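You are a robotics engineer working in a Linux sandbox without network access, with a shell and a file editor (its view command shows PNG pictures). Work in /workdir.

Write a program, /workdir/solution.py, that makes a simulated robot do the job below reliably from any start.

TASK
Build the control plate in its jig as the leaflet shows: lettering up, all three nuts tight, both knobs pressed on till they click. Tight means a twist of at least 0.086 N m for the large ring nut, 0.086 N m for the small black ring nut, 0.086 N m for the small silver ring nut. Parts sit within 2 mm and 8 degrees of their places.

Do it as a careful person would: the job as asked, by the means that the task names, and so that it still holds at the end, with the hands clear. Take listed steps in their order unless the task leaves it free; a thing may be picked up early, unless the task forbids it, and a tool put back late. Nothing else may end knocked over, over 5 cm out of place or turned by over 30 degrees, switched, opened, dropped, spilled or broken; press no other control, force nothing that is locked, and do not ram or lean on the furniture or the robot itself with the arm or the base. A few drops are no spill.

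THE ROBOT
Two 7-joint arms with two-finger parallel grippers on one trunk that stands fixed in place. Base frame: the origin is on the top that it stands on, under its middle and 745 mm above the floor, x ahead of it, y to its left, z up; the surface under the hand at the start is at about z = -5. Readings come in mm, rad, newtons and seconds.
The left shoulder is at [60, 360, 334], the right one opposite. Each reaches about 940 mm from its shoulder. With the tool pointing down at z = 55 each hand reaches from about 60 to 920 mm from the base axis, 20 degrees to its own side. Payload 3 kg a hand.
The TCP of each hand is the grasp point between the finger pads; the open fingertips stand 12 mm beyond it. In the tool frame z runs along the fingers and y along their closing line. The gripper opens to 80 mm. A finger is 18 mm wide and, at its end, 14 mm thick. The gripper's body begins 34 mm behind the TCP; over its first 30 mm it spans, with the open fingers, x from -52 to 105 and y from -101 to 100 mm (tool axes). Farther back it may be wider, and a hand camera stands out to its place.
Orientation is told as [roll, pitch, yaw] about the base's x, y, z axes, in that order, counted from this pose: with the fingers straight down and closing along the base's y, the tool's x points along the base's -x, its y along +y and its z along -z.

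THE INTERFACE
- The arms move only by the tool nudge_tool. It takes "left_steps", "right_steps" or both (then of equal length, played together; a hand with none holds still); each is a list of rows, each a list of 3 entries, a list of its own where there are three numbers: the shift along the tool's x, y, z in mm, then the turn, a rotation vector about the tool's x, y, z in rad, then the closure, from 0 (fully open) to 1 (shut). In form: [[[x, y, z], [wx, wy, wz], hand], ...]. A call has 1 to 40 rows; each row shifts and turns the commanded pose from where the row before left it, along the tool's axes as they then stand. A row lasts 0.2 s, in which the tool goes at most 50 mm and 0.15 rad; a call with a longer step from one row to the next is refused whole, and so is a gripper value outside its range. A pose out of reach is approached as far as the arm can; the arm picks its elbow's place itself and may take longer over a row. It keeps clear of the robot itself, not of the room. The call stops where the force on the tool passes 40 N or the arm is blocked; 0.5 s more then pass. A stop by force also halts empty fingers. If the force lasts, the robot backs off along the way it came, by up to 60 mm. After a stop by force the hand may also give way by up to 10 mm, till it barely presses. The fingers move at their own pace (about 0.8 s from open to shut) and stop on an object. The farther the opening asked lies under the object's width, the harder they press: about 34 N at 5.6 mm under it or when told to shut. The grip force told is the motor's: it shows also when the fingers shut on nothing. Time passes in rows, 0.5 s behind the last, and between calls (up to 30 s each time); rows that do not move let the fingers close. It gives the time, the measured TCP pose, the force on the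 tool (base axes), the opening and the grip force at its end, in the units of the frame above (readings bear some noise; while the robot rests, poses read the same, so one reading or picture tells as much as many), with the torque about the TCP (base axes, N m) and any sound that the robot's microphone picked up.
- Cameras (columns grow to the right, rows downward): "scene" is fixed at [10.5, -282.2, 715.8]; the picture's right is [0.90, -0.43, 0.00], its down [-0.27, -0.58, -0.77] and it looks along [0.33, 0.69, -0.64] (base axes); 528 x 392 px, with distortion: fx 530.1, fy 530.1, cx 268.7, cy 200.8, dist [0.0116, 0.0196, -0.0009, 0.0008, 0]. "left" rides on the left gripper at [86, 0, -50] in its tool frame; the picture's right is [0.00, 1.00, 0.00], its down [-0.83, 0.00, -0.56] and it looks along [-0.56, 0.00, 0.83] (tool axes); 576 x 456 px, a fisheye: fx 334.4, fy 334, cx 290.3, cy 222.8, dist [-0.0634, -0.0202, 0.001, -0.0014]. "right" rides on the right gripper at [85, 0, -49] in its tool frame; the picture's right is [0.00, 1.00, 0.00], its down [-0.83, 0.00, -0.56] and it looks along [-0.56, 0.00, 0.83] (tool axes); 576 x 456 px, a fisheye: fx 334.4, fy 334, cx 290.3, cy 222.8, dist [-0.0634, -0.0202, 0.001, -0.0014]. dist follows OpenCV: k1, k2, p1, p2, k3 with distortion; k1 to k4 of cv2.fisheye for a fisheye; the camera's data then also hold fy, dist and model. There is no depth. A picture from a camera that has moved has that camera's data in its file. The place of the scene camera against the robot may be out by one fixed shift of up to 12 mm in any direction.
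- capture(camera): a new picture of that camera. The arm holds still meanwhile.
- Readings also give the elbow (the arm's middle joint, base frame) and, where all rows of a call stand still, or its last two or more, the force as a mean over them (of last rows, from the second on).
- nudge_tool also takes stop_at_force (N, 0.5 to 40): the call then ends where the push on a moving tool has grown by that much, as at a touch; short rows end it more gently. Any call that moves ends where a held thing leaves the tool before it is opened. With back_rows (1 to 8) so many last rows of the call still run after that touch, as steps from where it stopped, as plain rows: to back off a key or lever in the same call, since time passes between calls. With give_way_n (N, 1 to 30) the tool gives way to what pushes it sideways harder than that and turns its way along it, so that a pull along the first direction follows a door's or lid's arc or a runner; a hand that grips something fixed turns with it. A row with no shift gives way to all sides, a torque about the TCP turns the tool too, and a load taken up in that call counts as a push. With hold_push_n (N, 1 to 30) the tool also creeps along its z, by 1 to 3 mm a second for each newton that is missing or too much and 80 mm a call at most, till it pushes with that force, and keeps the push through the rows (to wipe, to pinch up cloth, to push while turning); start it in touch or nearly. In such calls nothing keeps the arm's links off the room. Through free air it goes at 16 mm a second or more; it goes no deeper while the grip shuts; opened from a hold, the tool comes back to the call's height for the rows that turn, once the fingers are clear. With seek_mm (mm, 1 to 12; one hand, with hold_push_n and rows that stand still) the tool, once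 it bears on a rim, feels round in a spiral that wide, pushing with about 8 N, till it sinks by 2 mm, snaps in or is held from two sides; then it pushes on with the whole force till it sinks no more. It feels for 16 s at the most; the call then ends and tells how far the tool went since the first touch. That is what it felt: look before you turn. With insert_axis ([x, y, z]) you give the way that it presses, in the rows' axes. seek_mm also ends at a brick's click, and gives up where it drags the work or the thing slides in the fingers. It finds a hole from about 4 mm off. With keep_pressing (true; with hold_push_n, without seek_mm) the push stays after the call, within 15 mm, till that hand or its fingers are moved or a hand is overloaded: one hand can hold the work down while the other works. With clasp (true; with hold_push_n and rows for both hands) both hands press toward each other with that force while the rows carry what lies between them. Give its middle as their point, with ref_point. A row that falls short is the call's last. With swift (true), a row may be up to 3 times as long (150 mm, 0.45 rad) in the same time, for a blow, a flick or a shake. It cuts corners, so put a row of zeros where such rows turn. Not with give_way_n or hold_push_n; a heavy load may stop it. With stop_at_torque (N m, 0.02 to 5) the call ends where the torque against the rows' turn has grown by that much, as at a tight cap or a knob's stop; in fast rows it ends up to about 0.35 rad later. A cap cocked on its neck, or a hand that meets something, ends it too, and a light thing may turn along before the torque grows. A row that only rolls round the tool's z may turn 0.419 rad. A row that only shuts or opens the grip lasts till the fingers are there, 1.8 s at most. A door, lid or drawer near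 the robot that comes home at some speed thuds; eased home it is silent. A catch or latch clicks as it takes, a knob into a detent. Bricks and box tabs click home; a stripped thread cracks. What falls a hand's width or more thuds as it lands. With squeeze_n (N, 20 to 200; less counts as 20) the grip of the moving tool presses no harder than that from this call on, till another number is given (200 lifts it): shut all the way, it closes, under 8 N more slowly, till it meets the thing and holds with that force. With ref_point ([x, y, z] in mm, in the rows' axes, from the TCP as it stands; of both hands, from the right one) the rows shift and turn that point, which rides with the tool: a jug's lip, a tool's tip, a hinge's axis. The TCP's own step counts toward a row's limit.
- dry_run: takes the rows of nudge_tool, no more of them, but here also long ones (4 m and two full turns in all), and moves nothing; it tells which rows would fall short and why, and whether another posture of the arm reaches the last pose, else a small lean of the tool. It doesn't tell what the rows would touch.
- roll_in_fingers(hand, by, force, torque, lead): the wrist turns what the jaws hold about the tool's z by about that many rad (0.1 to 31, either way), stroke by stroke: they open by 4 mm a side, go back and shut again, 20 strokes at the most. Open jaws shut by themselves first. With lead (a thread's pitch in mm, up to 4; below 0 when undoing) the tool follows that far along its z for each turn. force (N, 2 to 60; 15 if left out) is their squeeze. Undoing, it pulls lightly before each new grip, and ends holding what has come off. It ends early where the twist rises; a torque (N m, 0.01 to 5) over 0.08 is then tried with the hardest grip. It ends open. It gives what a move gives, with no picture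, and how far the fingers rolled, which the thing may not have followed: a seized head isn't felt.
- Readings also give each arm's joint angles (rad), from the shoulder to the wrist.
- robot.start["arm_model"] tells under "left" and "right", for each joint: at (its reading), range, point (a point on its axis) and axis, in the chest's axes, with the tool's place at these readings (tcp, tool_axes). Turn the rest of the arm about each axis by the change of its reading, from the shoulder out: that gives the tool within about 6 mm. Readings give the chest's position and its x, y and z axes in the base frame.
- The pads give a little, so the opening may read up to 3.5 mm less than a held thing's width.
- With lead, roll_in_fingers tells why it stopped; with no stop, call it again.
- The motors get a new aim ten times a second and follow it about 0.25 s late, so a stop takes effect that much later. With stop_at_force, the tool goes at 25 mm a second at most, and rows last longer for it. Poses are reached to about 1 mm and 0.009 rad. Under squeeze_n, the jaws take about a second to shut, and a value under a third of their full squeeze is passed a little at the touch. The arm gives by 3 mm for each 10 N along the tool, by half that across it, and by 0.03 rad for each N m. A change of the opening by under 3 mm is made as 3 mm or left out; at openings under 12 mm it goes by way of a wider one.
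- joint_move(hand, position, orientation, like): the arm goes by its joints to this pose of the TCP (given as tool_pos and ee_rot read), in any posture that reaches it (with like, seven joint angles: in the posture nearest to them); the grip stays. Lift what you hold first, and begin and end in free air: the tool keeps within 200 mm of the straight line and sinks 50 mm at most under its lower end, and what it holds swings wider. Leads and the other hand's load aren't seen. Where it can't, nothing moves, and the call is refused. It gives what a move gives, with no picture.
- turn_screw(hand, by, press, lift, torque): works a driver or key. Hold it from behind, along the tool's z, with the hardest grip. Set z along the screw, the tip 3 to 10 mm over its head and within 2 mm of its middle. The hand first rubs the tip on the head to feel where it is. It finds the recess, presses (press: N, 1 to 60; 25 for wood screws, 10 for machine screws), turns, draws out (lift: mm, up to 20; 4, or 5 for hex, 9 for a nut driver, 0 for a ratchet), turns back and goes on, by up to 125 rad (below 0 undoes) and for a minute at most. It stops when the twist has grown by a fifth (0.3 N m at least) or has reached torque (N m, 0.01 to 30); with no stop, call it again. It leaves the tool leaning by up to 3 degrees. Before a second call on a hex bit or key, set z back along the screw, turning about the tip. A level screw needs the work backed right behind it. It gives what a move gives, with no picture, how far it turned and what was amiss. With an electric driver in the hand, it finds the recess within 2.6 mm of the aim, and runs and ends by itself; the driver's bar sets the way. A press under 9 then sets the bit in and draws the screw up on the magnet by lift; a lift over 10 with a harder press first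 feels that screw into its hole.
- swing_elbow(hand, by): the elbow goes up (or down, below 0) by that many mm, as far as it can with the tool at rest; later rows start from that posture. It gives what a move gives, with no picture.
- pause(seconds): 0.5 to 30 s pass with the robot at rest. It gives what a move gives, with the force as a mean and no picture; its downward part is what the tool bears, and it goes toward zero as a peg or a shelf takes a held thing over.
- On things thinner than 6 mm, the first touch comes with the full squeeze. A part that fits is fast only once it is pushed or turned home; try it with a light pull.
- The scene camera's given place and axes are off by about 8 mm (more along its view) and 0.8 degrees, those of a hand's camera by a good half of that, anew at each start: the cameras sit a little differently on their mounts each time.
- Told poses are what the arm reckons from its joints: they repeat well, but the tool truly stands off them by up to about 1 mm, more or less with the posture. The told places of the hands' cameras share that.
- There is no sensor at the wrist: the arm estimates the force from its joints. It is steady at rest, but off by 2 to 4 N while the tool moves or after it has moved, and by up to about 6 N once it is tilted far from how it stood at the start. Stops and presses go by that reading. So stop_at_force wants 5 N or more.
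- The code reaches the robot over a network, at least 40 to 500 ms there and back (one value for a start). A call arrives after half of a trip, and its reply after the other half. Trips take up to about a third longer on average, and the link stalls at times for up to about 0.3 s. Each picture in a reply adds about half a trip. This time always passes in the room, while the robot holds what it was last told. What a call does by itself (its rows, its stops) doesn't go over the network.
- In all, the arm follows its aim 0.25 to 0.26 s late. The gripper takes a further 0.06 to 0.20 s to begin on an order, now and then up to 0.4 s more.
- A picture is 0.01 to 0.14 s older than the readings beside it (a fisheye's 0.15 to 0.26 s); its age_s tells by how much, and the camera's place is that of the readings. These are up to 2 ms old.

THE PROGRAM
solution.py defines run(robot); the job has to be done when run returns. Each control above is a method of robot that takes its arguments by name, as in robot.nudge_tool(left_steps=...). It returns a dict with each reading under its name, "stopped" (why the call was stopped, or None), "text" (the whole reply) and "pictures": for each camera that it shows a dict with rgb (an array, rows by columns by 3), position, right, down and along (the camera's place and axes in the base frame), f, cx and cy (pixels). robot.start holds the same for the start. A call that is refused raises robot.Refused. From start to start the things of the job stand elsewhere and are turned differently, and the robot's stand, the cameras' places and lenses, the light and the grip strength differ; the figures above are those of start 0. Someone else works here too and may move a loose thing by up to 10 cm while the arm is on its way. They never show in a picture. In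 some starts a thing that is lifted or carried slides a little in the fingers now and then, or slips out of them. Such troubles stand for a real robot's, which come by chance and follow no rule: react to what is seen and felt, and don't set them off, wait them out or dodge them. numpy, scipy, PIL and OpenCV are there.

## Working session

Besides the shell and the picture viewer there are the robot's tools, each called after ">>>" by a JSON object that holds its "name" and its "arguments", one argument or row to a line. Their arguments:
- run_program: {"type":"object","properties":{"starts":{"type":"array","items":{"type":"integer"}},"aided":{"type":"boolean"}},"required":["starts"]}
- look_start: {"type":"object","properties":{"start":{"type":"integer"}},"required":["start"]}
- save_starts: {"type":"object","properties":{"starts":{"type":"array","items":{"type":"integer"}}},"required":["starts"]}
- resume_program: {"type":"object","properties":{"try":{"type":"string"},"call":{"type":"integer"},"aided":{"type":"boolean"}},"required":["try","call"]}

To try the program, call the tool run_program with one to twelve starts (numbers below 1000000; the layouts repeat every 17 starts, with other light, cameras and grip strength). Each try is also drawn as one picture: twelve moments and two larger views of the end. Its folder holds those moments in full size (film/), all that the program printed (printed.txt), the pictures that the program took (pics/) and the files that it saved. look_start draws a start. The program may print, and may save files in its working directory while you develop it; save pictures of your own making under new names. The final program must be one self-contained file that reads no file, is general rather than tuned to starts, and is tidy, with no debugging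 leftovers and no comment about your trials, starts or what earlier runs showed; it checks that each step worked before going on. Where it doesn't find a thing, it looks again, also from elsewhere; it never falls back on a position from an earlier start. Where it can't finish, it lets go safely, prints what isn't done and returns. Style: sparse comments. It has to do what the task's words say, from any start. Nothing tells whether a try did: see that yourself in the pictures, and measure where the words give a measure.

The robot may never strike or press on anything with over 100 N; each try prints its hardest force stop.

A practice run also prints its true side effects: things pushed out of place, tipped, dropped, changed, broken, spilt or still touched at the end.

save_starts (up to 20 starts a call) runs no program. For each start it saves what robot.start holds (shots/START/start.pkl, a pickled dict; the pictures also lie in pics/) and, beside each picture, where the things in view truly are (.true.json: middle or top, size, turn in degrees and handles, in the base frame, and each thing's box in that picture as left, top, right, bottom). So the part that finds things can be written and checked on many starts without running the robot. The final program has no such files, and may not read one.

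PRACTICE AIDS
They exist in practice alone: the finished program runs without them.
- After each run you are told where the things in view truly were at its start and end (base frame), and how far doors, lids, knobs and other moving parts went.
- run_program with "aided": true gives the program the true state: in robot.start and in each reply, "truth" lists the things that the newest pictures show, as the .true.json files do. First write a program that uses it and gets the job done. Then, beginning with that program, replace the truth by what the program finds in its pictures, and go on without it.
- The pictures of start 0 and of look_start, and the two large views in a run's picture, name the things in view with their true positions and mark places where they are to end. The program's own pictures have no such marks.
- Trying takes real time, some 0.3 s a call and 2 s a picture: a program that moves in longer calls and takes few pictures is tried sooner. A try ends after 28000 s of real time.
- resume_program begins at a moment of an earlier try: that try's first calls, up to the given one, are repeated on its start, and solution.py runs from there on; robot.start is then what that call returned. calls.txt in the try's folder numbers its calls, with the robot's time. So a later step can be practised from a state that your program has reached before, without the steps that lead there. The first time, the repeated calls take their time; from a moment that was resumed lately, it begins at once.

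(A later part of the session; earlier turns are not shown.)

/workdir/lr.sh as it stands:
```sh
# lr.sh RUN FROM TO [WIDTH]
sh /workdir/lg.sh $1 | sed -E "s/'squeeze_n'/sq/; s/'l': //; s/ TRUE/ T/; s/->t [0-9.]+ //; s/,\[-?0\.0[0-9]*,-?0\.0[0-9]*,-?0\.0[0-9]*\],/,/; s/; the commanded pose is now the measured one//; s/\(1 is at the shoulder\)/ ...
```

>>> {"name": "run_program", "arguments": {
  "starts": [175,177,185,171,178,184,176,182,174,179,183,173],
  "aided": false
}}

```text
start 175: the program ran to its end; ended at 3007 s after 1551 calls; force stops 1, the hardest at 40 N; side effects: none; picture: runs/038_start175/film.png
truly, at the start (base frame, mm): toggle switch middle [163.0, 619.0, 38.0], turned -83.0 degrees; blue volume pot middle [324.0, 271.0, 34.0], turned 63.0 degrees; green tone pot middle [364.0, 561.0, 6.0], turned 166.0 degrees; brass control plate middle [268.0, 585.0, 20.0], turned -83.0 degrees; large ring nut middle [214.0, 237.0, 21.0], turned -83.0 degrees; small black ring nut middle [220.0, 185.0, 21.0], turned -83.0 degrees; black dome knob middle [302.0, 217.0, 27.0], turned -83.0 degrees; small silver ring nut middle [226.0, 134.0, 21.0], turned -83.0 degrees; cream dome knob middle [309.0, 162.0, 27.0], turned -83.0 degrees; control plate leaflet middle [515.0, 411.0, 130.0], turned -89.0 degrees; alloy jig middle [242.0, 381.0, 21.0], turned -83.0 degrees; control plate work board middle [242.0, 381.0, 11.0], turned -83.0 degrees; double-coil pickup leaflet middle [564.0, -174.0, 130.0], turned -83.0 degrees; black bobbin middle [320.0, 28.0, 17.0], turned -83.0 degrees; bar magnet middle [348.0, -69.0, 20.0], turned -83.0 degrees
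truly, at the end (base frame, mm): toggle switch middle [235.0, 433.0, 48.0], turned -86.0 degrees; green tone pot middle [244.0, 330.0, 44.0], turned -86.0 degrees; brass control plate middle [242.0, 382.0, 47.0], turned -83.0 degrees; large ring nut middle [235.0, 433.0, 52.0], turned -26.0 degrees; black dome knob middle [241.0, 382.0, 65.0], turned -87.0 degrees; cream dome knob middle [248.0, 330.0, 65.0], turned -79.0 degrees; control plate leaflet middle [515.0, 411.0, 130.0], turned -89.0 degrees; alloy jig middle [241.0, 382.0, 21.0], turned -83.0 degrees; control plate work board middle [242.0, 381.0, 11.0], turned -83.0 degrees; double-coil pickup leaflet middle [564.0, -174.0, 130.0], turned -83.0 degrees; mounting ring middle [287.0, -351.0, 21.0], turned -83.0 degrees; black bobbin middle [320.0, 28.0, 17.0], turned -83.0 degrees
[284] Trying again: a part slipped in the fingers.
[308] Trying again: the hand cannot get at the green pot.
[332] Trying again: the hand cannot get at the green pot.
[396] Trying again: a part slipped in the fingers.
[538] Trying again: the arm finds no way to [249. 322.  89.].
[583] Trying again: the arm finds no way to [249. 321.  89.].
[1551] real 3593 s

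start 177: the program ran to its end; ended at 3029 s after 1534 calls; force stops 0; side effects: none; picture: runs/038_start177/film.png
truly, at the start (base frame, mm): toggle switch middle [194.0, 629.0, 39.0], turned -87.0 degrees; blue volume pot middle [125.0, 508.0, 21.0], turned 76.0 degrees; green tone pot middle [143.0, 238.0, 21.0], turned 73.0 degrees; brass control plate middle [295.0, 587.0, 21.0], turned -87.0 degrees; large ring nut middle [216.0, 245.0, 23.0], turned -87.0 degrees; small black ring nut middle [218.0, 193.0, 23.0], turned -87.0 degrees; black dome knob middle [302.0, 218.0, 29.0], turned -87.0 degrees; small silver ring nut middle [220.0, 141.0, 23.0], turned -87.0 degrees; cream dome knob middle [304.0, 162.0, 29.0], turned -87.0 degrees; control plate leaflet middle [498.0, 322.0, 132.0], turned -80.0 degrees; alloy jig middle [254.0, 386.0, 23.0], turned -87.0 degrees; control plate work board middle [254.0, 386.0, 13.0], turned -87.0 degrees; double-coil pickup leaflet middle [534.0, -192.0, 132.0], turned -87.0 degrees; black bobbin middle [305.0, 28.0, 19.0], turned -87.0 degrees; bar magnet middle [327.0, -71.0, 22.0], turned -87.0 degrees; steel keeper bar middle [270.0, -73.0, 22.0], turned -87.0 degrees
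truly, at the end (base frame, mm): toggle switch middle [251.0, 439.0, 49.0], turned -88.0 degrees; blue volume pot middle [250.0, 386.0, 45.0], turned -87.0 degrees; green tone pot middle [253.0, 335.0, 45.0], turned -87.0 degrees; brass control plate middle [296.0, 592.0, 21.0], turned -87.0 degrees; large ring nut middle [216.0, 245.0, 23.0], turned -87.0 degrees; small black ring nut middle [218.0, 193.0, 23.0], turned -87.0 degrees; black dome knob middle [302.0, 218.0, 29.0], turned -87.0 degrees; small silver ring nut middle [220.0, 141.0, 23.0], turned -87.0 degrees; cream dome knob middle [304.0, 163.0, 29.0], turned -87.0 degrees; control plate leaflet middle [498.0, 322.0, 132.0], turned -80.0 degrees; alloy jig middle [254.0, 387.0, 23.0], turned -87.0 degrees; control plate work board middle [254.0, 387.0, 13.0], turned -87.0 degrees; double-coil pickup leaflet middle [534.0, -192.0, 132.0], turned -87.0 degrees
[108] Trying again: a part slipped in the fingers.
[355] Trying again: the plate does not go into its place.
[440] Trying again: the plate does not go into its place.
[522] Trying again: the plate does not go into its place.
[612] Trying again: the plate does not go into its place.
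[700] Trying again: the plate does not go into its place.
[789] Trying again: the plate does not go into its place.
[878] Trying again: the plate does not go into its place.
[964] Trying again: the plate does not go into its place.
[1051] Trying again: the plate does not go into its place.
[1138] Trying again: the plate does not go into its place.
[1223] Trying again: the plate does not go into its place.
[1310] Trying again: the plate does not go into its place.
[1397] Trying again: the plate does not go into its place.
[1482] Trying again: the plate does not go into its place.
[1482] Stopped: the plate could not be fitted. Not fitted: plate, large nut, black nut, silver nut, black knob, cream knob.
[1489] real 4645 s

start 185: the program ran to its end; ended at 1858 s after 1049 calls; force stops 0; side effects: none; picture: runs/038_start185/film.png
truly, at the start (base frame, mm): toggle switch middle [267.0, 666.0, 35.0], turned -90.0 degrees; blue volume pot middle [245.0, 464.0, 31.0], turned 52.0 degrees; green tone pot middle [448.0, 477.0, 17.0], turned 10.0 degrees; brass control plate middle [367.0, 620.0, 17.0], turned -90.0 degrees; large ring nut middle [270.0, 281.0, 19.0], turned -90.0 degrees; small black ring nut middle [269.0, 229.0, 19.0], turned -90.0 degrees; black dome knob middle [354.0, 251.0, 25.0], turned -90.0 degrees; small silver ring nut middle [269.0, 177.0, 19.0], turned -90.0 degrees; cream dome knob middle [354.0, 195.0, 25.0], turned -90.0 degrees; alloy jig middle [316.0, 421.0, 18.0], turned -90.0 degrees; control plate work board middle [316.0, 421.0, 9.0], turned -90.0 degrees; control plate leaflet middle [589.0, 476.0, 127.0], turned -91.0 degrees; double-coil pickup leaflet middle [565.0, -171.0, 127.0], turned -90.0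 degrees; black bobbin middle [348.0, 61.0, 14.0], turned -90.0 degrees; bar magnet middle [364.0, -39.0, 17.0], turned -90.0 degrees; cream bobbin middle [278.0, 61.0, 14.0], turned -90.0 degrees
truly, at the end (base frame, mm): toggle switch middle [316.0, 473.0, 45.0], turned -94.0 degrees; green tone pot middle [312.0, 369.0, 41.0], turned -93.0 degrees; brass control plate middle [316.0, 421.0, 45.0], turned -90.0 degrees; large ring nut middle [316.0, 473.0, 49.0], turned -101.0 degrees; small black ring nut middle [315.0, 421.0, 49.0], turned -104.0 degrees; black dome knob middle [315.0, 421.0, 62.0], turned -92.0 degrees; small silver ring nut middle [315.0, 369.0, 49.0], turned -102.0 degrees; cream dome knob middle [315.0, 369.0, 62.0], turned -91.0 degrees; alloy jig middle [315.0, 421.0, 18.0], turned -91.0 degrees; control plate leaflet middle [589.0, 476.0, 127.0], turned -91.0 degrees; control plate work board middle [316.0, 421.0, 9.0], turned -90.0 degrees; double-coil pickup leaflet middle [565.0, -171.0, 127.0], turned -90.0 degrees; black bobbin middle [348.0, 61.0, 14.0], turned -90.0 degrees; cream bobbin middle [278.0, 61.0, 14.0], turned -90.0 degrees
[1049] real 2546 s

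start 171: the program ran to its end; ended at 2130 s after 1084 calls; force stops 0; side effects: none; picture: runs/038_start171/film.png
truly, at the start (base frame, mm): toggle switch middle [207.0, 582.0, 33.0], turned -87.0 degrees; blue volume pot middle [136.0, 514.0, 15.0], turned -28.0 degrees; green tone pot middle [352.0, 293.0, 29.0], turned 13.0 degrees; brass control plate middle [309.0, 542.0, 15.0], turned -87.0 degrees; large ring nut middle [233.0, 198.0, 16.0], turned -87.0 degrees; small black ring nut middle [236.0, 146.0, 16.0], turned -87.0 degrees; black dome knob middle [320.0, 173.0, 22.0], turned -87.0 degrees; small silver ring nut middle [239.0, 95.0, 16.0], turned -87.0 degrees; cream dome knob middle [323.0, 117.0, 22.0], turned -87.0 degrees; alloy jig middle [270.0, 341.0, 16.0], turned -87.0 degrees; control plate leaflet middle [558.0, 340.0, 125.0], turned -85.0 degrees; control plate work board middle [270.0, 341.0, 6.0], turned -87.0 degrees; black bobbin middle [325.0, -17.0, 12.0], turned -87.0 degrees; double-coil pickup leaflet middle [556.0, -234.0, 125.0], turned -87.0 degrees
truly, at the end (base frame, mm): toggle switch middle [267.0, 393.0, 43.0], turned -89.0 degrees; brass control plate middle [270.0, 341.0, 42.0], turned -86.0 degrees; large ring nut middle [267.0, 393.0, 47.0], turned -76.0 degrees; black dome knob middle [270.0, 341.0, 60.0], turned -83.0 degrees; cream dome knob middle [273.0, 289.0, 60.0], turned -84.0 degrees; control plate leaflet middle [558.0, 340.0, 125.0], turned -85.0 degrees; alloy jig middle [270.0, 341.0, 16.0], turned -87.0 degrees; control plate work board middle [270.0, 341.0, 6.0], turned -87.0 degrees; double-coil pickup leaflet middle [556.0, -234.0, 125.0], turned -87.0 degrees
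[482] Trying again: the black nut is not where it was.
[707] Trying again: a straight move was stopped.
[979] Trying again: the black knob is not where it was.
[1084] real 2767 s

start 178: the program ran to its end; ended at 1944 s after 1152 calls; force stops 0; side effects: none; picture: runs/038_start178/film.png
truly, at the start (base frame, mm): toggle switch middle [209.0, 607.0, 37.0], turned -87.0 degrees; blue volume pot middle [130.0, 446.0, 19.0], turned 80.0 degrees; green tone pot middle [344.0, 382.0, 33.0], turned -2.0 degrees; brass control plate middle [312.0, 567.0, 19.0], turned -87.0 degrees; large ring nut middle [236.0, 223.0, 21.0], turned -87.0 degrees; small black ring nut middle [239.0, 171.0, 21.0], turned -87.0 degrees; black dome knob middle [322.0, 198.0, 27.0], turned -87.0 degrees; small silver ring nut middle [242.0, 119.0, 21.0], turned -87.0 degrees; cream dome knob middle [325.0, 142.0, 27.0], turned -87.0 degrees; control plate leaflet middle [538.0, 374.0, 130.0], turned -97.0 degrees; double-coil pickup leaflet middle [559.0, -210.0, 130.0], turned -87.0 degrees; alloy jig middle [273.0, 365.0, 21.0], turned -87.0 degrees; control plate work board middle [273.0, 365.0, 11.0], turned -87.0 degrees; bar magnet middle [350.0, -91.0, 20.0], turned -87.0 degrees; black bobbin middle [328.0, 8.0, 17.0], turned -87.0 degrees
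truly, at the end (base frame, mm): toggle switch middle [271.0, 417.0, 47.0], turned -90.0 degrees; blue volume pot middle [270.0, 365.0, 43.0], turned -90.0 degrees; green tone pot middle [273.0, 313.0, 43.0], turned -90.0 degrees; brass control plate middle [273.0, 365.0, 47.0], turned -87.0 degrees; large ring nut middle [271.0, 417.0, 51.0], turned -45.0 degrees; black dome knob middle [273.0, 365.0, 64.0], turned -84.0 degrees; small silver ring nut middle [276.0, 313.0, 51.0], turned -97.0 degrees; cream dome knob middle [276.0, 313.0, 64.0], turned -88.0 degrees; control plate leaflet middle [538.0, 374.0, 130.0], turned -97.0 degrees; alloy jig middle [273.0, 365.0, 21.0], turned -87.0 degrees; control plate work board middle [273.0, 365.0, 11.0], turned -87.0 degrees; double-coil pickup leaflet middle [559.0, -210.0, 130.0], turned -87.0 degrees
[44] Trying again: a straight move is out of reach.
[71] Trying again: a straight move is out of reach.
[1148] real 2716 s

start 184: the program ran to its end; ended at 1757 s after 1112 calls; force stops 0; side effects: none; picture: runs/038_start184/film.png
truly, at the start (base frame, mm): toggle switch middle [223.0, 553.0, 32.0], turned -90.0 degrees; blue volume pot middle [402.0, 499.0, 14.0], turned 123.0 degrees; green tone pot middle [364.0, 145.0, 28.0], turned 97.0 degrees; brass control plate middle [323.0, 507.0, 14.0], turned -90.0 degrees; large ring nut middle [225.0, 168.0, 16.0], turned -90.0 degrees; small black ring nut middle [225.0, 116.0, 16.0], turned -90.0 degrees; black dome knob middle [310.0, 138.0, 22.0], turned -90.0 degrees; small silver ring nut middle [225.0, 64.0, 16.0], turned -90.0 degrees; cream dome knob middle [310.0, 82.0, 22.0], turned -90.0 degrees; alloy jig middle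 [271.0, 308.0, 15.0], turned -90.0 degrees; control plate work board middle [271.0, 308.0, 6.0], turned -90.0 degrees; black bobbin middle [304.0, -52.0, 11.0], turned -90.0 degrees; double-coil pickup leaflet middle [521.0, -284.0, 124.0], turned -90.0 degrees; bar magnet middle [320.0, -152.0, 14.0], turned -90.0 degrees; control plate leaflet middle [570.0, 294.0, 124.0], turned -94.0 degrees; cream bobbin middle [234.0, -52.0, 11.0], turned -90.0 degrees
truly, at the end (base frame, mm): toggle switch middle [272.0, 359.0, 42.0], turned -94.0 degrees; green tone pot middle [267.0, 256.0, 38.0], turned -93.0 degrees; brass control plate middle [271.0, 308.0, 42.0], turned -91.0 degrees; large ring nut middle [272.0, 359.0, 46.0], turned -85.0 degrees; black dome knob middle [271.0, 307.0, 59.0], turned -88.0 degrees; cream dome knob middle [271.0, 255.0, 59.0], turned -90.0 degrees; control plate leaflet middle [570.0, 294.0, 124.0], turned -94.0 degrees; alloy jig middle [271.0, 307.0, 15.0], turned -90.0 degrees; double-coil pickup leaflet middle [521.0, -284.0, 124.0], turned -90.0 degrees; control plate work board middle [271.0, 308.0, 6.0], turned -90.0 degrees
[252] Trying again: the large nut is not where it was.
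[1112] real 2523 s

start 176: the program ran to its end; ended at 1952 s after 1084 calls; force stops 0; side effects: none; picture: runs/038_start176/film.png
truly, at the start (base frame, mm): toggle switch middle [242.0, 692.0, 33.0], turned -88.0 degrees; blue volume pot middle [453.0, 450.0, 1.0], turned 31.0 degrees; green tone pot middle [419.0, 697.0, 15.0], turned 76.0 degrees; brass control plate middle [344.0, 650.0, 14.0], turned -88.0 degrees; large ring nut middle [263.0, 307.0, 16.0], turned -88.0 degrees; small black ring nut middle [265.0, 255.0, 16.0], turned -88.0 degrees; black dome knob middle [349.0, 281.0, 22.0], turned -88.0 degrees; small silver ring nut middle [267.0, 203.0, 16.0], turned -88.0 degrees; cream dome knob middle [351.0, 225.0, 22.0], turned -88.0 degrees; control plate leaflet middle [582.0, 408.0, 125.0], turned -93.0 degrees; double-coil pickup leaflet middle [579.0, -130.0, 125.0], turned -88.0 degrees; black bobbin middle [352.0, 91.0, 12.0], turned -88.0 degrees; bar magnet middle [373.0, -9.0, 15.0], turned -88.0 degrees; alloy jig middle [302.0, 449.0, 16.0], turned -88.0 degrees; control plate work board middle [302.0, 449.0, 6.0], turned -88.0 degrees; steel keeper bar middle [316.0, -11.0, 15.0], turned -88.0 degrees
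truly, at the end (base frame, mm): toggle switch middle [300.0, 501.0, 43.0], turned -91.0 degrees; green tone pot middle [301.0, 397.0, 39.0], turned -90.0 degrees; brass control plate middle [302.0, 449.0, 42.0], turned -87.0 degrees; large ring nut middle [300.0, 501.0, 46.0], turned -111.0 degrees; black dome knob middle [302.0, 449.0, 59.0], turned -89.0 degrees; small silver ring nut middle [305.0, 397.0, 46.0], turned -95.0 degrees; cream dome knob middle [305.0, 397.0, 59.0], turned -88.0 degrees; control plate leaflet middle [582.0, 408.0, 125.0], turned -93.0 degrees; alloy jig middle [302.0, 449.0, 16.0], turned -88.0 degrees; control plate work board middle [302.0, 449.0, 6.0], turned -88.0 degrees; black bobbin middle [352.0, 91.0, 12.0], turned -88.0 degrees; cream bobbin middle [282.0, 88.0, 12.0], turned -88.0 degrees; double-coil pickup leaflet middle [579.0, -130.0, 125.0], turned -88.0 degrees
[1083] real 2863 s

start 182: the program ran to its end; ended at 1849 s after 1010 calls; force stops 0; side effects: none; picture: runs/038_start182/film.png
truly, at the start (base frame, mm): toggle switch middle [253.0, 654.0, 40.0], turned -91.0 degrees; blue volume pot middle [397.0, 338.0, 36.0], turned 88.0 degrees; green tone pot middle [307.0, 287.0, 36.0], turned 3.0 degrees; brass control plate middle [352.0, 606.0, 22.0], turned -91.0 degrees; large ring nut middle [252.0, 269.0, 24.0], turned -91.0 degrees; small black ring nut middle [251.0, 217.0, 24.0], turned -91.0 degrees; black dome knob middle [337.0, 237.0, 30.0], turned -91.0 degrees; small silver ring nut middle [251.0, 165.0, 24.0], turned -91.0 degrees; cream dome knob middle [336.0, 181.0, 30.0], turned -91.0 degrees; control plate leaflet middle [548.0, 299.0, 132.0], turned -91.0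 degrees; black bobbin middle [329.0, 47.0, 19.0], turned -91.0 degrees; double-coil pickup leaflet middle [544.0, -186.0, 132.0], turned -91.0 degrees; bar magnet middle [344.0, -53.0, 22.0], turned -91.0 degrees; alloy jig middle [299.0, 408.0, 23.0], turned -91.0 degrees; cream bobbin middle [259.0, 48.0, 19.0], turned -91.0 degrees; steel keeper bar middle [287.0, -52.0, 22.0], turned -91.0 degrees
truly, at the end (base frame, mm): toggle switch middle [300.0, 459.0, 50.0], turned -94.0 degrees; brass control plate middle [300.0, 407.0, 50.0], turned -91.0 degrees; large ring nut middle [300.0, 459.0, 54.0], turned -109.0 degrees; black dome knob middle [300.0, 407.0, 67.0], turned -88.0 degrees; cream dome knob middle [299.0, 355.0, 67.0], turned -97.0 degrees; control plate leaflet middle [548.0, 299.0, 132.0], turned -91.0 degrees; alloy jig middle [300.0, 407.0, 23.0], turned -91.0 degrees; control plate work board middle [299.0, 408.0, 14.0], turned -91.0 degrees; double-coil pickup leaflet middle [544.0, -186.0, 132.0], turned -91.0 degrees; black bobbin middle [329.0, 47.0, 19.0], turned -91.0 degrees
[944] Trying again: the cream knob is not where it was.
[952] Trying again: the cream knob is not where it was.
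[1008] real 2548 s

start 174: the program ran to its end; ended at 1793 s after 1054 calls; force stops 0; side effects: none; picture: runs/038_start174/film.png
truly, at the start (base frame, mm): toggle switch middle [251.0, 680.0, 34.0], turned -91.0 degrees; blue volume pot middle [170.0, 679.0, 16.0], turned 94.0 degrees; green tone pot middle [151.0, 629.0, 16.0], turned -76.0 degrees; brass control plate middle [351.0, 632.0, 16.0], turned -91.0 degrees; large ring nut middle [249.0, 295.0, 18.0], turned -91.0 degrees; small black ring nut middle [248.0, 243.0, 18.0], turned -91.0 degrees; black dome knob middle [333.0, 263.0, 24.0], turned -91.0 degrees; small silver ring nut middle [247.0, 191.0, 18.0], turned -91.0 degrees; cream dome knob middle [332.0, 207.0, 24.0], turned -91.0 degrees; control plate leaflet middle [524.0, 388.0, 126.0], turned -94.0 degrees; double-coil pickup leaflet middle [538.0, -161.0, 126.0], turned -91.0 degrees; alloy jig middle [297.0, 434.0, 17.0], turned -91.0 degrees; black bobbin middle [324.0, 73.0, 13.0], turned -91.0 degrees; bar magnet middle [339.0, -27.0, 16.0], turned -91.0 degrees; control plate work board middle [297.0, 434.0, 8.0], turned -91.0 degrees; steel keeper bar middle [282.0, -26.0, 16.0], turned -91.0 degrees
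truly, at the end (base frame, mm): toggle switch middle [297.0, 486.0, 44.0], turned -94.0 degrees; brass control plate middle [296.0, 434.0, 44.0], turned -91.0 degrees; large ring nut middle [297.0, 486.0, 48.0], turned -101.0 degrees; black dome knob middle [296.0, 434.0, 61.0], turned -92.0 degrees; cream dome knob middle [295.0, 382.0, 61.0], turned -103.0 degrees; control plate leaflet middle [524.0, 388.0, 126.0], turned -94.0 degrees; alloy jig middle [296.0, 434.0, 17.0], turned -91.0 degrees; control plate work board middle [297.0, 434.0, 8.0], turned -91.0 degrees; double-coil pickup leaflet middle [538.0, -161.0, 126.0], turned -91.0 degrees; black bobbin middle [324.0, 73.0, 13.0], turned -91.0 degrees; cream bobbin middle [254.0, 74.0, 13.0], turned -91.0 degrees
[999] Trying again: the cream knob is not where it was.
[1053] real 2539 s

start 179: the program ran to its end; ended at 2020 s after 1103 calls; force stops 0; side effects: none; picture: runs/038_start179/film.png
truly, at the start (base frame, mm): toggle switch middle [245.0, 511.0, 34.0], turned -91.0 degrees; blue volume pot middle [195.0, 398.0, 30.0], turned -172.0 degrees; green tone pot middle [373.0, 146.0, 30.0], turned 175.0 degrees; brass control plate middle [344.0, 462.0, 16.0], turned -91.0 degrees; large ring nut middle [242.0, 125.0, 17.0], turned -91.0 degrees; small black ring nut middle [241.0, 73.0, 17.0], turned -91.0 degrees; black dome knob middle [327.0, 94.0, 23.0], turned -91.0 degrees; small silver ring nut middle [240.0, 22.0, 17.0], turned -91.0 degrees; cream dome knob middle [326.0, 38.0, 23.0], turned -91.0 degrees; control plate leaflet middle [547.0, 164.0, 126.0], turned -105.0 degrees; alloy jig middle [290.0, 265.0, 17.0], turned -91.0 degrees; control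 plate work board middle [290.0, 265.0, 7.0], turned -91.0 degrees; black bobbin middle [318.0, -96.0, 13.0], turned -91.0 degrees
truly, at the end (base frame, mm): toggle switch middle [292.0, 316.0, 44.0], turned -95.0 degrees; blue volume pot middle [287.0, 265.0, 40.0], turned -94.0 degrees; green tone pot middle [286.0, 213.0, 40.0], turned -94.0 degrees; brass control plate middle [291.0, 264.0, 43.0], turned -91.0 degrees; large ring nut middle [292.0, 316.0, 48.0], turned -106.0 degrees; small black ring nut middle [291.0, 264.0, 48.0], turned -85.0 degrees; black dome knob middle [291.0, 264.0, 61.0], turned -70.0 degrees; small silver ring nut middle [289.0, 212.0, 48.0], turned -98.0 degrees; cream dome knob middle [289.0, 212.0, 61.0], turned -92.0 degrees; control plate leaflet middle [547.0, 164.0, 126.0], turned -105.0 degrees; alloy jig middle [291.0, 264.0, 17.0], turned -91.0 degrees; double-coil pickup leaflet middle [532.0, -331.0, 126.0], turned -91.0 degrees; control plate work board middle [290.0, 265.0, 7.0], turned -91.0 degrees; pickup base plate middle [278.0, -325.0, 32.0], turned -91.0 degrees
[976] Trying again: a part slipped in the fingers.
[1103] real 2769 s

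start 183: the program ran to its end; ended at 2138 s after 1091 calls; force stops 0; side effects: none; picture: runs/038_start183/film.png
truly, at the start (base frame, mm): toggle switch middle [243.0, 502.0, 36.0], turned -87.0 degrees; blue volume pot middle [246.0, 207.0, 32.0], turned 78.0 degrees; green tone pot middle [171.0, 280.0, 18.0], turned -177.0 degrees; brass control plate middle [345.0, 461.0, 18.0], turned -87.0 degrees; large ring nut middle [266.0, 118.0, 20.0], turned -87.0 degrees; small black ring nut middle [269.0, 66.0, 20.0], turned -87.0 degrees; black dome knob middle [353.0, 92.0, 26.0], turned -87.0 degrees; small silver ring nut middle [271.0, 14.0, 20.0], turned -87.0 degrees; cream dome knob middle [355.0, 36.0, 26.0], turned -87.0 degrees; control plate leaflet middle [548.0, 262.0, 129.0], turned -90.0 degrees; black bobbin middle [357.0, -98.0, 16.0], turned -87.0 degrees; alloy jig middle [304.0, 260.0, 19.0], turned -87.0 degrees; control plate work board middle [304.0, 260.0, 10.0], turned -87.0 degrees
truly, at the end (base frame, mm): toggle switch middle [302.0, 312.0, 46.0], turned -91.0 degrees; green tone pot middle [304.0, 208.0, 42.0], turned -90.0 degrees; brass control plate middle [305.0, 260.0, 46.0], turned -88.0 degrees; large ring nut middle [302.0, 312.0, 50.0], turned -99.0 degrees; small black ring nut middle [305.0, 260.0, 50.0], turned -93.0 degrees; black dome knob middle [305.0, 260.0, 63.0], turned -85.0 degrees; small silver ring nut middle [307.0, 208.0, 50.0], turned -98.0 degrees; cream dome knob middle [307.0, 208.0, 63.0], turned -84.0 degrees; control plate leaflet middle [548.0, 262.0, 129.0], turned -90.0 degrees; alloy jig middle [305.0, 260.0, 19.0], turned -87.0 degrees; control plate work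 board middle [304.0, 260.0, 10.0], turned -87.0 degrees; double-coil pickup leaflet middle [586.0, -317.0, 129.0], turned -87.0 degrees; pickup base plate middle [333.0, -329.0, 34.0], turned -87.0 degrees; humbucker work board middle [333.0, -329.0, 11.0], turned -87.0 degrees; mounting ring middle [298.0, -473.0, 19.0], turned -87.0 degrees
[1091] real 2711 s

start 173: the program ran to its end; ended at 1832 s after 1101 calls; force stops 0; side effects: none; picture: runs/038_start173/film.png
truly, at the start (base frame, mm): toggle switch middle [260.0, 529.0, 38.0], turned -93.0 degrees; blue volume pot middle [414.0, 345.0, 20.0], turned 162.0 degrees; green tone pot middle [209.0, 301.0, 34.0], turned 146.0 degrees; brass control plate middle [357.0, 477.0, 20.0], turned -93.0 degrees; large ring nut middle [244.0, 144.0, 22.0], turned -93.0 degrees; small black ring nut middle [241.0, 92.0, 22.0], turned -93.0 degrees; black dome knob middle [327.0, 110.0, 28.0], turned -93.0 degrees; small silver ring nut middle [238.0, 40.0, 22.0], turned -93.0 degrees; cream dome knob middle [324.0, 54.0, 28.0], turned -93.0 degrees; control plate leaflet middle [563.0, 335.0, 131.0], turned -91.0 degrees; alloy jig middle [297.0, 281.0, 22.0], turned -93.0 degrees; control plate work board middle [297.0, 281.0, 12.0], turned -93.0 degrees; black bobbin middle [312.0, -80.0, 18.0], turned -93.0 degrees
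truly, at the end (base frame, mm): toggle switch middle [299.0, 333.0, 48.0], turned -96.0 degrees; green tone pot middle [291.0, 229.0, 44.0], turned -94.0 degrees; brass control plate middle [297.0, 281.0, 48.0], turned -93.0 degrees; large ring nut middle [299.0, 333.0, 52.0], turned -103.0 degrees; black dome knob middle [297.0, 281.0, 65.0], turned -90.0 degrees; small silver ring nut middle [294.0, 229.0, 52.0], turned -102.0 degrees; cream dome knob middle [294.0, 229.0, 65.0], turned -94.0 degrees; control plate leaflet middle [563.0, 335.0, 131.0], turned -91.0 degrees; alloy jig middle [296.0, 281.0, 22.0], turned -93.0 degrees; double-coil pickup leaflet middle [518.0, -322.0, 131.0], turned -93.0 degrees; control plate work board middle [297.0, 281.0, 12.0], turned -93.0 degrees
[1100] real 2543 s
```

```bash
cd /workdir && cat lq.sh lg.sh; sh lg.sh 038_start177 | grep -aE "PLAN|PRINT|BUILT" | head -30 | cut -c1-220
```

```text
# compact log: lq.sh RUN FROM TO [WIDTH]
sh /workdir/lr.sh $1 $2 $3 900 | sed -E "s/J \{\[[^]]*\],\}/J/; s/ T -?[0-9.]+ w/ w/; s/left hand //g; s/would fall short: row [0-9,]* //; s/the arm would //; s/no clear posture reaches the last pose from here/no posture/; s/it does with the tool turned by/turn/; s/ rad about the base axes//; s/ TRUE.*//; s/ T \[.*//" | cut -c1-${4:-260}
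sed -E "s/'like': \[[^]]*\],? ?//; s/'orientation': \[[^]]*\]//; s/'position': //; s/nudge_tool/N/; s/joint_move/J/; s/'stop_at_force'/sf/; s/stopped in row ([0-9]+) \(left hand\): the force on the tool changed by as much as was asked.*/TOUCH \1/; s/ ?stops so far: [0-9]+, the hardest at [0-9]+ N//; s/, /,/g" /workdir/runs/$1/log.txt | grep -v "capture"
   ## PLAN toggle switch cost 8.5 w 11.3 dare 0 [ 0.  0. 39.] (192 629 52 y78 l-0) (251 438 62 y78 l-0) True [-52.   0.  10.] tilt 0
   ## BUILT toggle switch 
   ## PLAN blue pot cost 6.7 w 7.8 dare 0 [ 3. -3. 40.] (124 510 39 y30 l55) (217 582 52 y-42 l55) False [-200.  -30.    0.] tilt 0
   ## PRINT Trying again: a part slipped in the fingers.
   ## PLAN blue pot cost 7.9 w 7.8 dare 0 [ 1.  1. 39.] (190 581 52 y63 l10) (254 385 61 y-42 l10) True [ 0.  0. 10.] tilt 0
   ## BUILT blue pot 
   ## PLAN green pot cost 7.1 w 7.8 dare 0 [-2. -2. 40.] (142 235 39 y-62 l50) (330 256 53 y-72 l50) False [130.  70.   0.] tilt 0
   ## PLAN green pot cost 4.7 w 17.6 dare 0 [-0.  1. 28.] (327 260 42 y-27 l-10) (256 334 51 y-177 l-10) True [52.  0. 10.] tilt 0
   ## BUILT green pot 
   ## PLAN plate cost 13.6 w 35.8 dare 0 [-54.   0.   7.] (292 641 27 y93 l-0) (251 440 54 y93 l-0) True [ 0.  0. 35.] tilt 0
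   ## PRINT Trying again: the plate does not go into its place.
   ## PLAN plate cost 9.7 w 35.8 dare 0 [-54.   0.   7.] (295 641 27 y92 l0) (253 448 54 y92 l-0) True [ 0.  0. 35.] tilt 0
   ## PRINT Trying again: the plate does not go into its place.
   ## PLAN plate cost 9.2 w 35.8 dare 0 [-49.   0.   7.] (295 637 27 y91 l0) (253 443 54 y92 l-0) True [ 0.  0. 35.] tilt 0
   ## PRINT Trying again: the plate does not go into its place.
   ## PLAN plate cost 9.8 w 35.8 dare 0 [-54.   0.   7.] (295 641 27 y92 l0) (253 448 54 y92 l-0) True [ 0.  0. 35.] tilt 0
   ## PRINT Trying again: the plate does not go into its place.
   ## PLAN plate cost 9.3 w 35.8 dare 0 [-49.   0.   7.] (293 637 26 y92 l0) (253 443 54 y92 l-0) True [ 0.  0. 35.] tilt 0
   ## PRINT Trying again: the plate does not go into its place.
   ## PLAN plate cost 9.5 w 35.8 dare 0 [-46.   0.   7.] (294 635 27 y92 l0) (253 441 54 y92 l-0) True [ 0.  0. 35.] tilt 0
   ## PRINT Trying again: the plate does not go into its place.
   ## PLAN plate cost 9.5 w 35.8 dare 0 [-46.   0.   7.] (294 636 28 y92 l0) (253 441 54 y92 l-0) True [ 0.  0. 35.] tilt 0
   ## PRINT Trying again: the plate does not go into its place.
   ## PLAN plate cost 9.6 w 35.8 dare 0 [-46.   0.   7.] (294 636 27 y92 l0) (253 441 54 y92 l-0) True [ 0.  0. 35.] tilt 0
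   ## PRINT Trying again: the plate does not go into its place.
   ## PLAN plate cost 9.6 w 35.8 dare 0 [-46.   0.   7.] (294 637 28 y92 l0) (253 441 54 y92 l-0) True [ 0.  0. 35.] tilt 0
   ## PRINT Trying again: the plate does not go into its place.
   ## PLAN plate cost 9.7 w 35.8 dare 0 [-46.   0.   7.] (295 637 27 y92 l0) (253 441 54 y92 l-0) True [ 0.  0. 35.] tilt 0
   ## PRINT Trying again: the plate does not go into its place.
   ## PLAN plate cost 9.7 w 35.8 dare 0 [-46.   0.   7.] (295 637 27 y92 l0) (253 441 54 y92 l-0) True [ 0.  0. 35.] tilt 0
```

```bash
cd /workdir && sh lq.sh 038_start177 265 360 230
```

```text
265 J p [276.0,622.1,104.4] [0.002,-0.002,1.618] F [1.4,-2.1,0.1] w 31.2 0.1 q [0.93,0.49,-1.56,2.83,1.06,0.57,0.01]
266 N {sq: 200,(2,[0,0,0],[0,0,0],0.39)} p [276.4,622.0,104.4] [0.002,-0.002,1.618] F [1.5,-2.3,0.2] w 49.2 0.1 q [0.93,0.49,-1.56,2.83,1.05,0.57,0.01]
268 N {sf: 12,(7,[-18.4,-16.8,-0.1],0.39)} p [292.6,641.0,104.6] [0.002,-0.002,1.618] F [1.9,-2.9,1.4] w 49.2 0.0 q [0.8,0.5,-1.46,2.75,1.02,0.59,0.03]
270 N {sf: 12,(15,[-0.1,0.1,58.0],0.39)} p [292.5,640.6,45.9] [0.0,-0.002,1.609] F [0.4,-1.8,0.8] w 49.2 0.0 q [0.43,0.56,-1.03,2.68,1.28,0.49,-0.17]
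   ## seen plate c271 0.9 [296.  586.   19.5] yaw -87.6 tilt 0.1 
273 N {sf: 12,(1,[1.1,-1.4,-0.1],0.39)} p [293.8,640.1,46.1] [0.0,-0.002,1.609] F [0.6,-2.0,0.4] w 49.2 0.0 q [0.44,0.56,-1.03,2.68,1.28,0.49,-0.16]
275 N {sf: 7,(17,[0.1,0.0,19.9],0.39)} p [294.3,639.6,26.1] [0.0,-0.002,1.609] F [0.8,-2.5,1.1] w 49.2 0.2 q [0.36,0.61,-0.94,2.65,1.38,0.49,-0.23]
276 N {sq: 34,(2,[0,0,0],[0,0,0],1.0)} p [294.3,639.6,26.1] [0.0,-0.002,1.609] F [0.8,-2.8,1.3] w 35.2 33.0 q [0.36,0.61,-0.94,2.65,1.38,0.49,-0.23]
278 N {sf: 12,(4,[-0.0,-0.0,-14.0],1.0)} p [293.4,639.8,39.6] [0.003,0.004,1.611] F [0.6,-1.1,-1.0] w 35.2 32.9 q [0.42,0.58,-1.01,2.67,1.31,0.51,-0.18]
280 N {sf: 12,(17,[0.1,0.1,-64.7],1.0)} p [293.6,639.8,104.4] [0.003,0.004,1.609] F [0.5,-2.1,-0.3] w 35.2 32.3 q [0.8,0.48,-1.46,2.75,1.0,0.58,0.04]
281 J p [393.4,612.3,105.2] [-0.209,0.009,1.316] F [-0.9,-1.0,-2.2] w 35.2 32.9 q [0.64,0.32,-1.19,2.64,1.13,0.49,-0.24]
282 J p [394.3,631.4,104.5] [-0.199,-0.005,1.318] F [-1.3,-1.4,-0.8] w 35.2 32.8 q [0.43,0.27,-1.02,2.61,1.03,0.44,-0.2]
283 J p [406.1,611.9,110.5] [-0.305,0.054,1.342] F [-0.5,-0.2,-1.1] w 35.2 32.8 q [0.26,0.16,-0.84,2.63,1.07,0.43,-0.22]
   REFUSED J it found no way there; nothing moved from [0.255,0.164,-0.84,2.63,1.073,0.429,-0.215]
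284 J p [361.4,630.8,115.6] [-0.342,-0.093,1.651] F [0.8,-1.7,-1.0] w 35.2 32.3 q [-0.27,0.08,-0.28,2.71,1.46,0.1,-0.36]
285 J p [272.3,630.3,139.0] [-0.246,-0.277,1.951] F [0.3,-1.4,-2.2] w 35.2 32.3 q [-0.24,-0.01,-0.28,2.79,1.87,-0.25,-0.52]
286 J p [301.0,560.7,141.0] [-0.108,-0.346,1.588] F [2.7,-0.9,-1.5] w 35.2 32.8 q [-0.1,-0.01,-0.15,2.8,2.04,-0.35,-0.77]
287 J p [289.0,519.4,125.7] [-0.026,-0.262,1.602] F [2.6,-2.0,-1.4] w 35.2 33.0 q [-1.29,0.08,1.1,2.76,2.25,-0.42,-0.9]
288 J p [263.9,445.6,104.7] [-0.002,0.0,1.609] F [1.5,-0.5,-0.7] w 35.2 33.1 q [-1.72,0.28,1.56,2.82,2.39,-0.42,-1.0]
290 N {sf: 12,(4,[5.2,13.9,0.0],1.0)} p [250.7,440.0,104.5] [-0.002,-0.002,1.609] F [1.2,-1.1,-1.1] w 35.2 32.6 q [-1.82,0.26,1.67,2.86,2.42,-0.4,-1.01]
292 N {sf: 12,(4,[0.1,0.1,15.3],1.0)} p [250.8,440.3,89.6] [-0.002,-0.002,1.609] F [2.1,-0.6,-0.3] w 35.2 32.8 q [-1.61,0.24,1.47,2.87,2.35,-0.34,-0.92]
   ## in hand plate [-0.0,-0.1,0.3,-0.0,0.0,-0.0] [(0.84),(0.46),(0.55),(0.31)] 
   ## jig [0.0,0.0,0.0,0.0,0.0,0.0] 0.31
295 N {sf: 12,(1,[0.2,0.1,2.4],1.0)} p [250.5,440.2,87.4] [-0.002,-0.002,1.609] F [1.3,-0.9,-0.2] w 35.2 33.4 q [-1.58,0.24,1.44,2.88,2.34,-0.33,-0.9]
297 N {sf: 6,(13,[0.2,-0.0,14.5],1.0)} p [250.6,440.3,73.5] [-0.002,0.0,1.609] F [1.4,-2.8,0.0] w 35.2 33.3 q [-1.36,0.23,1.25,2.9,2.22,-0.28,-0.75]
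299 N {sf: 6,(4,[0.2,0.0,3.8],1.0)} p [250.4,440.1,69.3] [0.007,-0.005,1.611] F [0.7,-2.1,-0.5] w 35.2 33.0 q [-1.28,0.24,1.19,2.9,2.17,-0.27,-0.69]
301 N {sf: 6,(3,[0.1,-0.1,2.5],1.0)} p [249.6,439.9,66.6] [0.0,-0.003,1.613] F [0.7,-2.7,-1.0] w 35.2 32.3 q [-1.24,0.22,1.15,2.91,2.15,-0.25,-0.65]
303 N {sf: 6,(2,[0.0,-0.4,2.0],1.0)} p [250.8,440.5,65.1] [-0.002,-0.002,1.613] F [1.3,-2.5,-0.4] w 35.2 33.1 q [-1.22,0.22,1.13,2.91,2.13,-0.24,-0.62]
305 N {sf: 6,(8,[0.2,0.1,9.6],1.0)} p [250.8,440.6,63.3] [-0.002,-0.002,1.613] F [2.0,-2.6,0.9] w 35.2 32.9 q [-1.19,0.22,1.11,2.92,2.11,-0.24,-0.6] TOUCH 3
307 N {sf: 12,(7,[0.7,0.2,-25.7],1.0)} p [250.5,439.3,89.7] [0.0,-0.003,1.613] F [0.2,-0.5,-0.3] w 35.2 32.5 q [-1.61,0.24,1.47,2.87,2.36,-0.34,-0.91]
   ## in hand plate [-0.0,-0.0,0.0,-0.0,0.0,-0.0] [(0.83),(0.49),(0.35),(0.3)] 
   ## jig [0.0,0.0,0.0,0.0,0.0,0.0] 0.3
310 N {sf: 12,(1,[-0.3,-0.0,2.3],1.0)} p [250.2,439.0,87.2] [-0.002,-0.003,1.613] F [0.4,-0.1,-0.1] w 35.2 32.4 q [-1.57,0.23,1.44,2.88,2.34,-0.33,-0.89]
312 N {sf: 6,(12,[-0.3,-0.2,14.4],1.0)} p [250.6,439.9,73.1] [0.004,-0.007,1.613] F [0.5,-0.7,0.3] w 35.2 33.2 q [-1.34,0.23,1.24,2.89,2.21,-0.28,-0.73]
314 N {sf: 6,(4,[0.0,-0.0,3.7],1.0)} p [250.4,439.5,69.7] [0.003,-0.005,1.613] F [0.1,-0.4,0.3] w 35.2 32.9 q [-1.28,0.23,1.19,2.9,2.18,-0.27,-0.68]
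316 N {sf: 6,(3,[-0.1,-0.1,2.7],1.0)} p [250.7,439.9,66.6] [0.003,-0.005,1.613] F [0.4,-0.1,0.3] w 35.2 32.6 q [-1.23,0.23,1.15,2.91,2.14,-0.26,-0.64]
318 N {sf: 6,(2,[0.0,0.0,2.0],1.0)} p [250.6,439.7,64.5] [0.003,-0.005,1.613] F [-0.2,-1.1,-0.4] w 35.2 32.7 q [-1.2,0.23,1.12,2.91,2.12,-0.25,-0.61]
320 N {sf: 6,(8,[-0.0,-0.0,9.5],1.0)} p [251.2,439.9,63.5] [0.002,-0.004,1.611] F [-0.4,-1.9,0.1] w 35.2 32.8 q [-1.18,0.23,1.1,2.92,2.11,-0.24,-0.6] TOUCH 3
321 N {'hold_push_n': 8,'seek_mm': 2,'insert_axis': [0.004,-0.002,1.0],(3,[0,0,0],[0,0,0],1.0)} p [252.5,439.5,54.6] [0.005,0.056,1.612] F [0.0,-1.5,0.6] w 35.2 32.7 q [-1.24,0.3,1.09,2.89,2.08,-0.24,-0.64] the left tool went sinc
   ## jig [0.0,0.0,-0.0,-0.0,0.0,-0.0] 0.93
   ## over_seat plate score 0.20 proud 3.3
324 N {sf: 12,(9,[0.6,2.0,-34.4],1.0)} p [250.2,439.7,88.4] [0.0,0.003,1.613] F [0.2,-2.8,-1.7] w 35.2 33.4 q [-1.62,0.26,1.48,2.88,2.31,-0.35,-0.87]
   ## in hand plate [0.4,0.0,1.1,-0.0,-5.6,-0.2] [(0.84),(0.33),(0.33),(0.3)] 
   ## jig [0.0,0.0,0.0,0.0,0.0,0.0] 0.3
327 N {sf: 12,(3,[-7.5,-2.8,3.1],[-0.0,-0.1,0.003],1.0)} p [252.9,447.8,86.0] [0.0,-0.101,1.608] F [0.1,-2.4,0.2] w 35.2 33.3 q [-1.33,0.16,1.31,2.91,2.19,-0.31,-0.64]
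329 N {sf: 6,(12,[1.6,-0.0,14.3],1.0)} p [253.2,448.1,81.1] [-0.002,-0.099,1.608] F [0.1,-1.3,0.8] w 35.2 32.3 q [-1.24,0.17,1.23,2.93,2.12,-0.3,-0.54] TOUCH 6
330 N {'hold_push_n': 8,'seek_mm': 2,'insert_axis': [0.099,0.002,0.995],(3,[0,0,0],[0,0,0],1.0)} p [254.0,447.3,78.6] [0.005,-0.086,1.607] F [4.0,1.1,17.0] w 35.2 32.8 q [-1.23,0.19,1.2,2.92,2.12,-0.3,-0.56] the left tool went sin
332 N {sf: 12,(3,[-1.1,1.1,-9.2],1.0)} p [251.8,447.8,86.3] [0.002,-0.096,1.607] F [2.1,-0.9,-0.9] w 35.2 33.0 q [-1.33,0.16,1.3,2.91,2.22,-0.31,-0.67]
   ## in hand plate [-2.1,0.1,1.9,-0.0,-5.5,-0.1] [(0.69),(0.31),(0.31),(0.25)] 
   ## jig [0.0,0.0,0.0,0.0,0.0,0.0] 0.25
335 N {sf: 12,(1,[-1.7,-1.0,2.3],1.0)} p [252.5,449.2,84.6] [-0.005,-0.202,1.611] F [2.6,-1.9,-1.4] w 35.2 32.9 q [-0.98,0.13,1.11,3.0,1.92,-0.33,-0.19]
337 N {sf: 6,(13,[2.6,-0.1,14.2],1.0)} p [252.8,449.9,79.6] [-0.005,-0.201,1.611] F [0.8,-1.0,2.8] w 35.2 32.9 q [-0.93,0.14,1.07,3.02,1.82,-0.34,-0.08] TOUCH 7
338 N {'hold_push_n': 8,'seek_mm': 2,'insert_axis': [0.2,0.005,0.98],(3,[0,0,0],[0,0,0],1.0)} p [253.9,449.9,80.5] [-0.007,-0.195,1.595] F [0.7,-2.6,-0.4] w 35.2 33.0 q [-0.87,0.12,1.01,3.01,1.87,-0.31,-0.15] the left tool went si
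340 N {sf: 12,(2,[-1.0,1.1,-5.6],1.0)} p [253.1,449.8,85.7] [0.007,-0.197,1.609] F [0.0,-2.9,-0.2] w 35.2 33.3 q [-0.94,0.13,1.05,2.96,2.02,-0.34,-0.32]
341 N {sq: 34,(2,[0,0,0],[0,0,0],1.0)} p [253.1,449.7,85.7] [0.007,-0.197,1.609] F [0.0,-2.9,-0.2] w 35.2 32.9 q [-0.94,0.13,1.05,2.96,2.02,-0.34,-0.31]
342 J p [253.1,449.6,85.7] [0.007,-0.196,1.609] F [-0.5,-2.6,-0.4] w 35.2 32.5 q [-0.84,0.12,0.95,2.95,2.05,-0.33,-0.36]
344 N {sf: 12,(16,[-12.2,0.4,-61.2],1.0)} p [253.2,450.5,147.9] [0.005,-0.199,1.609] F [1.3,-3.3,-0.8] w 35.2 32.5 q [-0.75,-0.14,0.61,2.81,2.87,-0.45,-1.44]
345 J p [253.2,450.2,147.7] [0.005,-0.199,1.608] F [1.0,-3.2,0.1] w 35.2 32.8 q [-0.49,-0.13,0.38,2.82,2.79,-0.46,-1.34]
   REFUSED J it found no way there; nothing moved from [-0.492,-0.127,0.377,2.815,2.793,-0.457,-1.335]
346 J p [328.1,548.2,179.2] [-0.363,-0.337,1.688] F [1.0,-0.7,0.2] w 35.2 31.8 q [-0.9,-0.24,0.65,2.81,2.33,-0.17,-0.96]
347 J p [372.5,609.4,209.1] [-0.504,-0.361,1.653] F [1.2,-0.7,0.1] w 35.2 33.2 q [-1.32,-0.34,0.93,2.78,1.9,0.09,-0.65]
348 J p [294.0,639.5,122.3] [0.002,-0.002,1.611] F [1.0,-1.6,-1.6] w 35.2 32.8 q [-2.22,-0.54,1.55,2.76,1.0,0.65,0.05]
350 N {sf: 12,(14,[0.1,-0.1,52.3],1.0)} p [294.0,639.3,70.3] [0.0,-0.002,1.609] F [0.3,-2.6,-0.7] w 35.2 32.8 q [-2.56,-0.52,1.94,2.72,1.17,0.52,-0.08]
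352 N {sf: 7,(39,[-0.0,-0.1,46.1],1.0)} p [294.1,639.8,24.7] [0.002,-0.002,1.611] F [1.2,-3.0,2.4] w 35.2 32.4 q [-2.62,-0.8,2.07,2.63,1.51,0.68,-0.26]
353 N {sq: 200,(2,[0,0,0],[0,0,0],0.4)} p [295.2,639.9,24.7] [0.004,0.0,1.611] F [4.4,-2.8,3.9] w 47.6 0.1 q [-2.62,-0.8,2.07,2.63,1.5,0.69,-0.26]
355 N {sf: 12,(8,[-0.0,0.0,-30.0],0.4)} p [294.2,639.6,54.2] [0.002,-0.002,1.611] F [1.1,-3.8,-0.3] w 48.0 0.0 q [-2.52,-0.74,1.94,2.68,1.39,0.7,-0.19]
   ## PRINT Trying again: the plate does not go into its place.
357 N {sf: 12,(13,[-0.1,0.1,-50.3],0.4)} p [294.4,639.1,104.7] [0.004,-0.002,1.611] F [-0.3,-1.7,0.0] w 48.0 0.1 q [-2.31,-0.71,1.67,2.73,1.21,0.76,-0.08]
358 J p [283.7,570.0,106.4] [0.159,0.246,0.96] F [0.0,-2.5,1.0] w 48.0 0.2 q [-2.08,-0.65,1.58,2.78,0.8,0.88,-0.33]
359 J p [336.9,598.1,186.7] [0.134,0.307,-0.571] F [1.4,-2.3,-0.9] w 48.0 0.0 q [-1.29,-0.37,0.73,2.83,-0.17,0.59,-1.04]
360 J p [315.4,603.4,165.3] [0.0,0.354,-1.049] F [1.2,-1.9,1.2] w 48.0 0.0 q [-1.01,-0.28,0.34,2.88,-0.53,0.53,-1.26]
```

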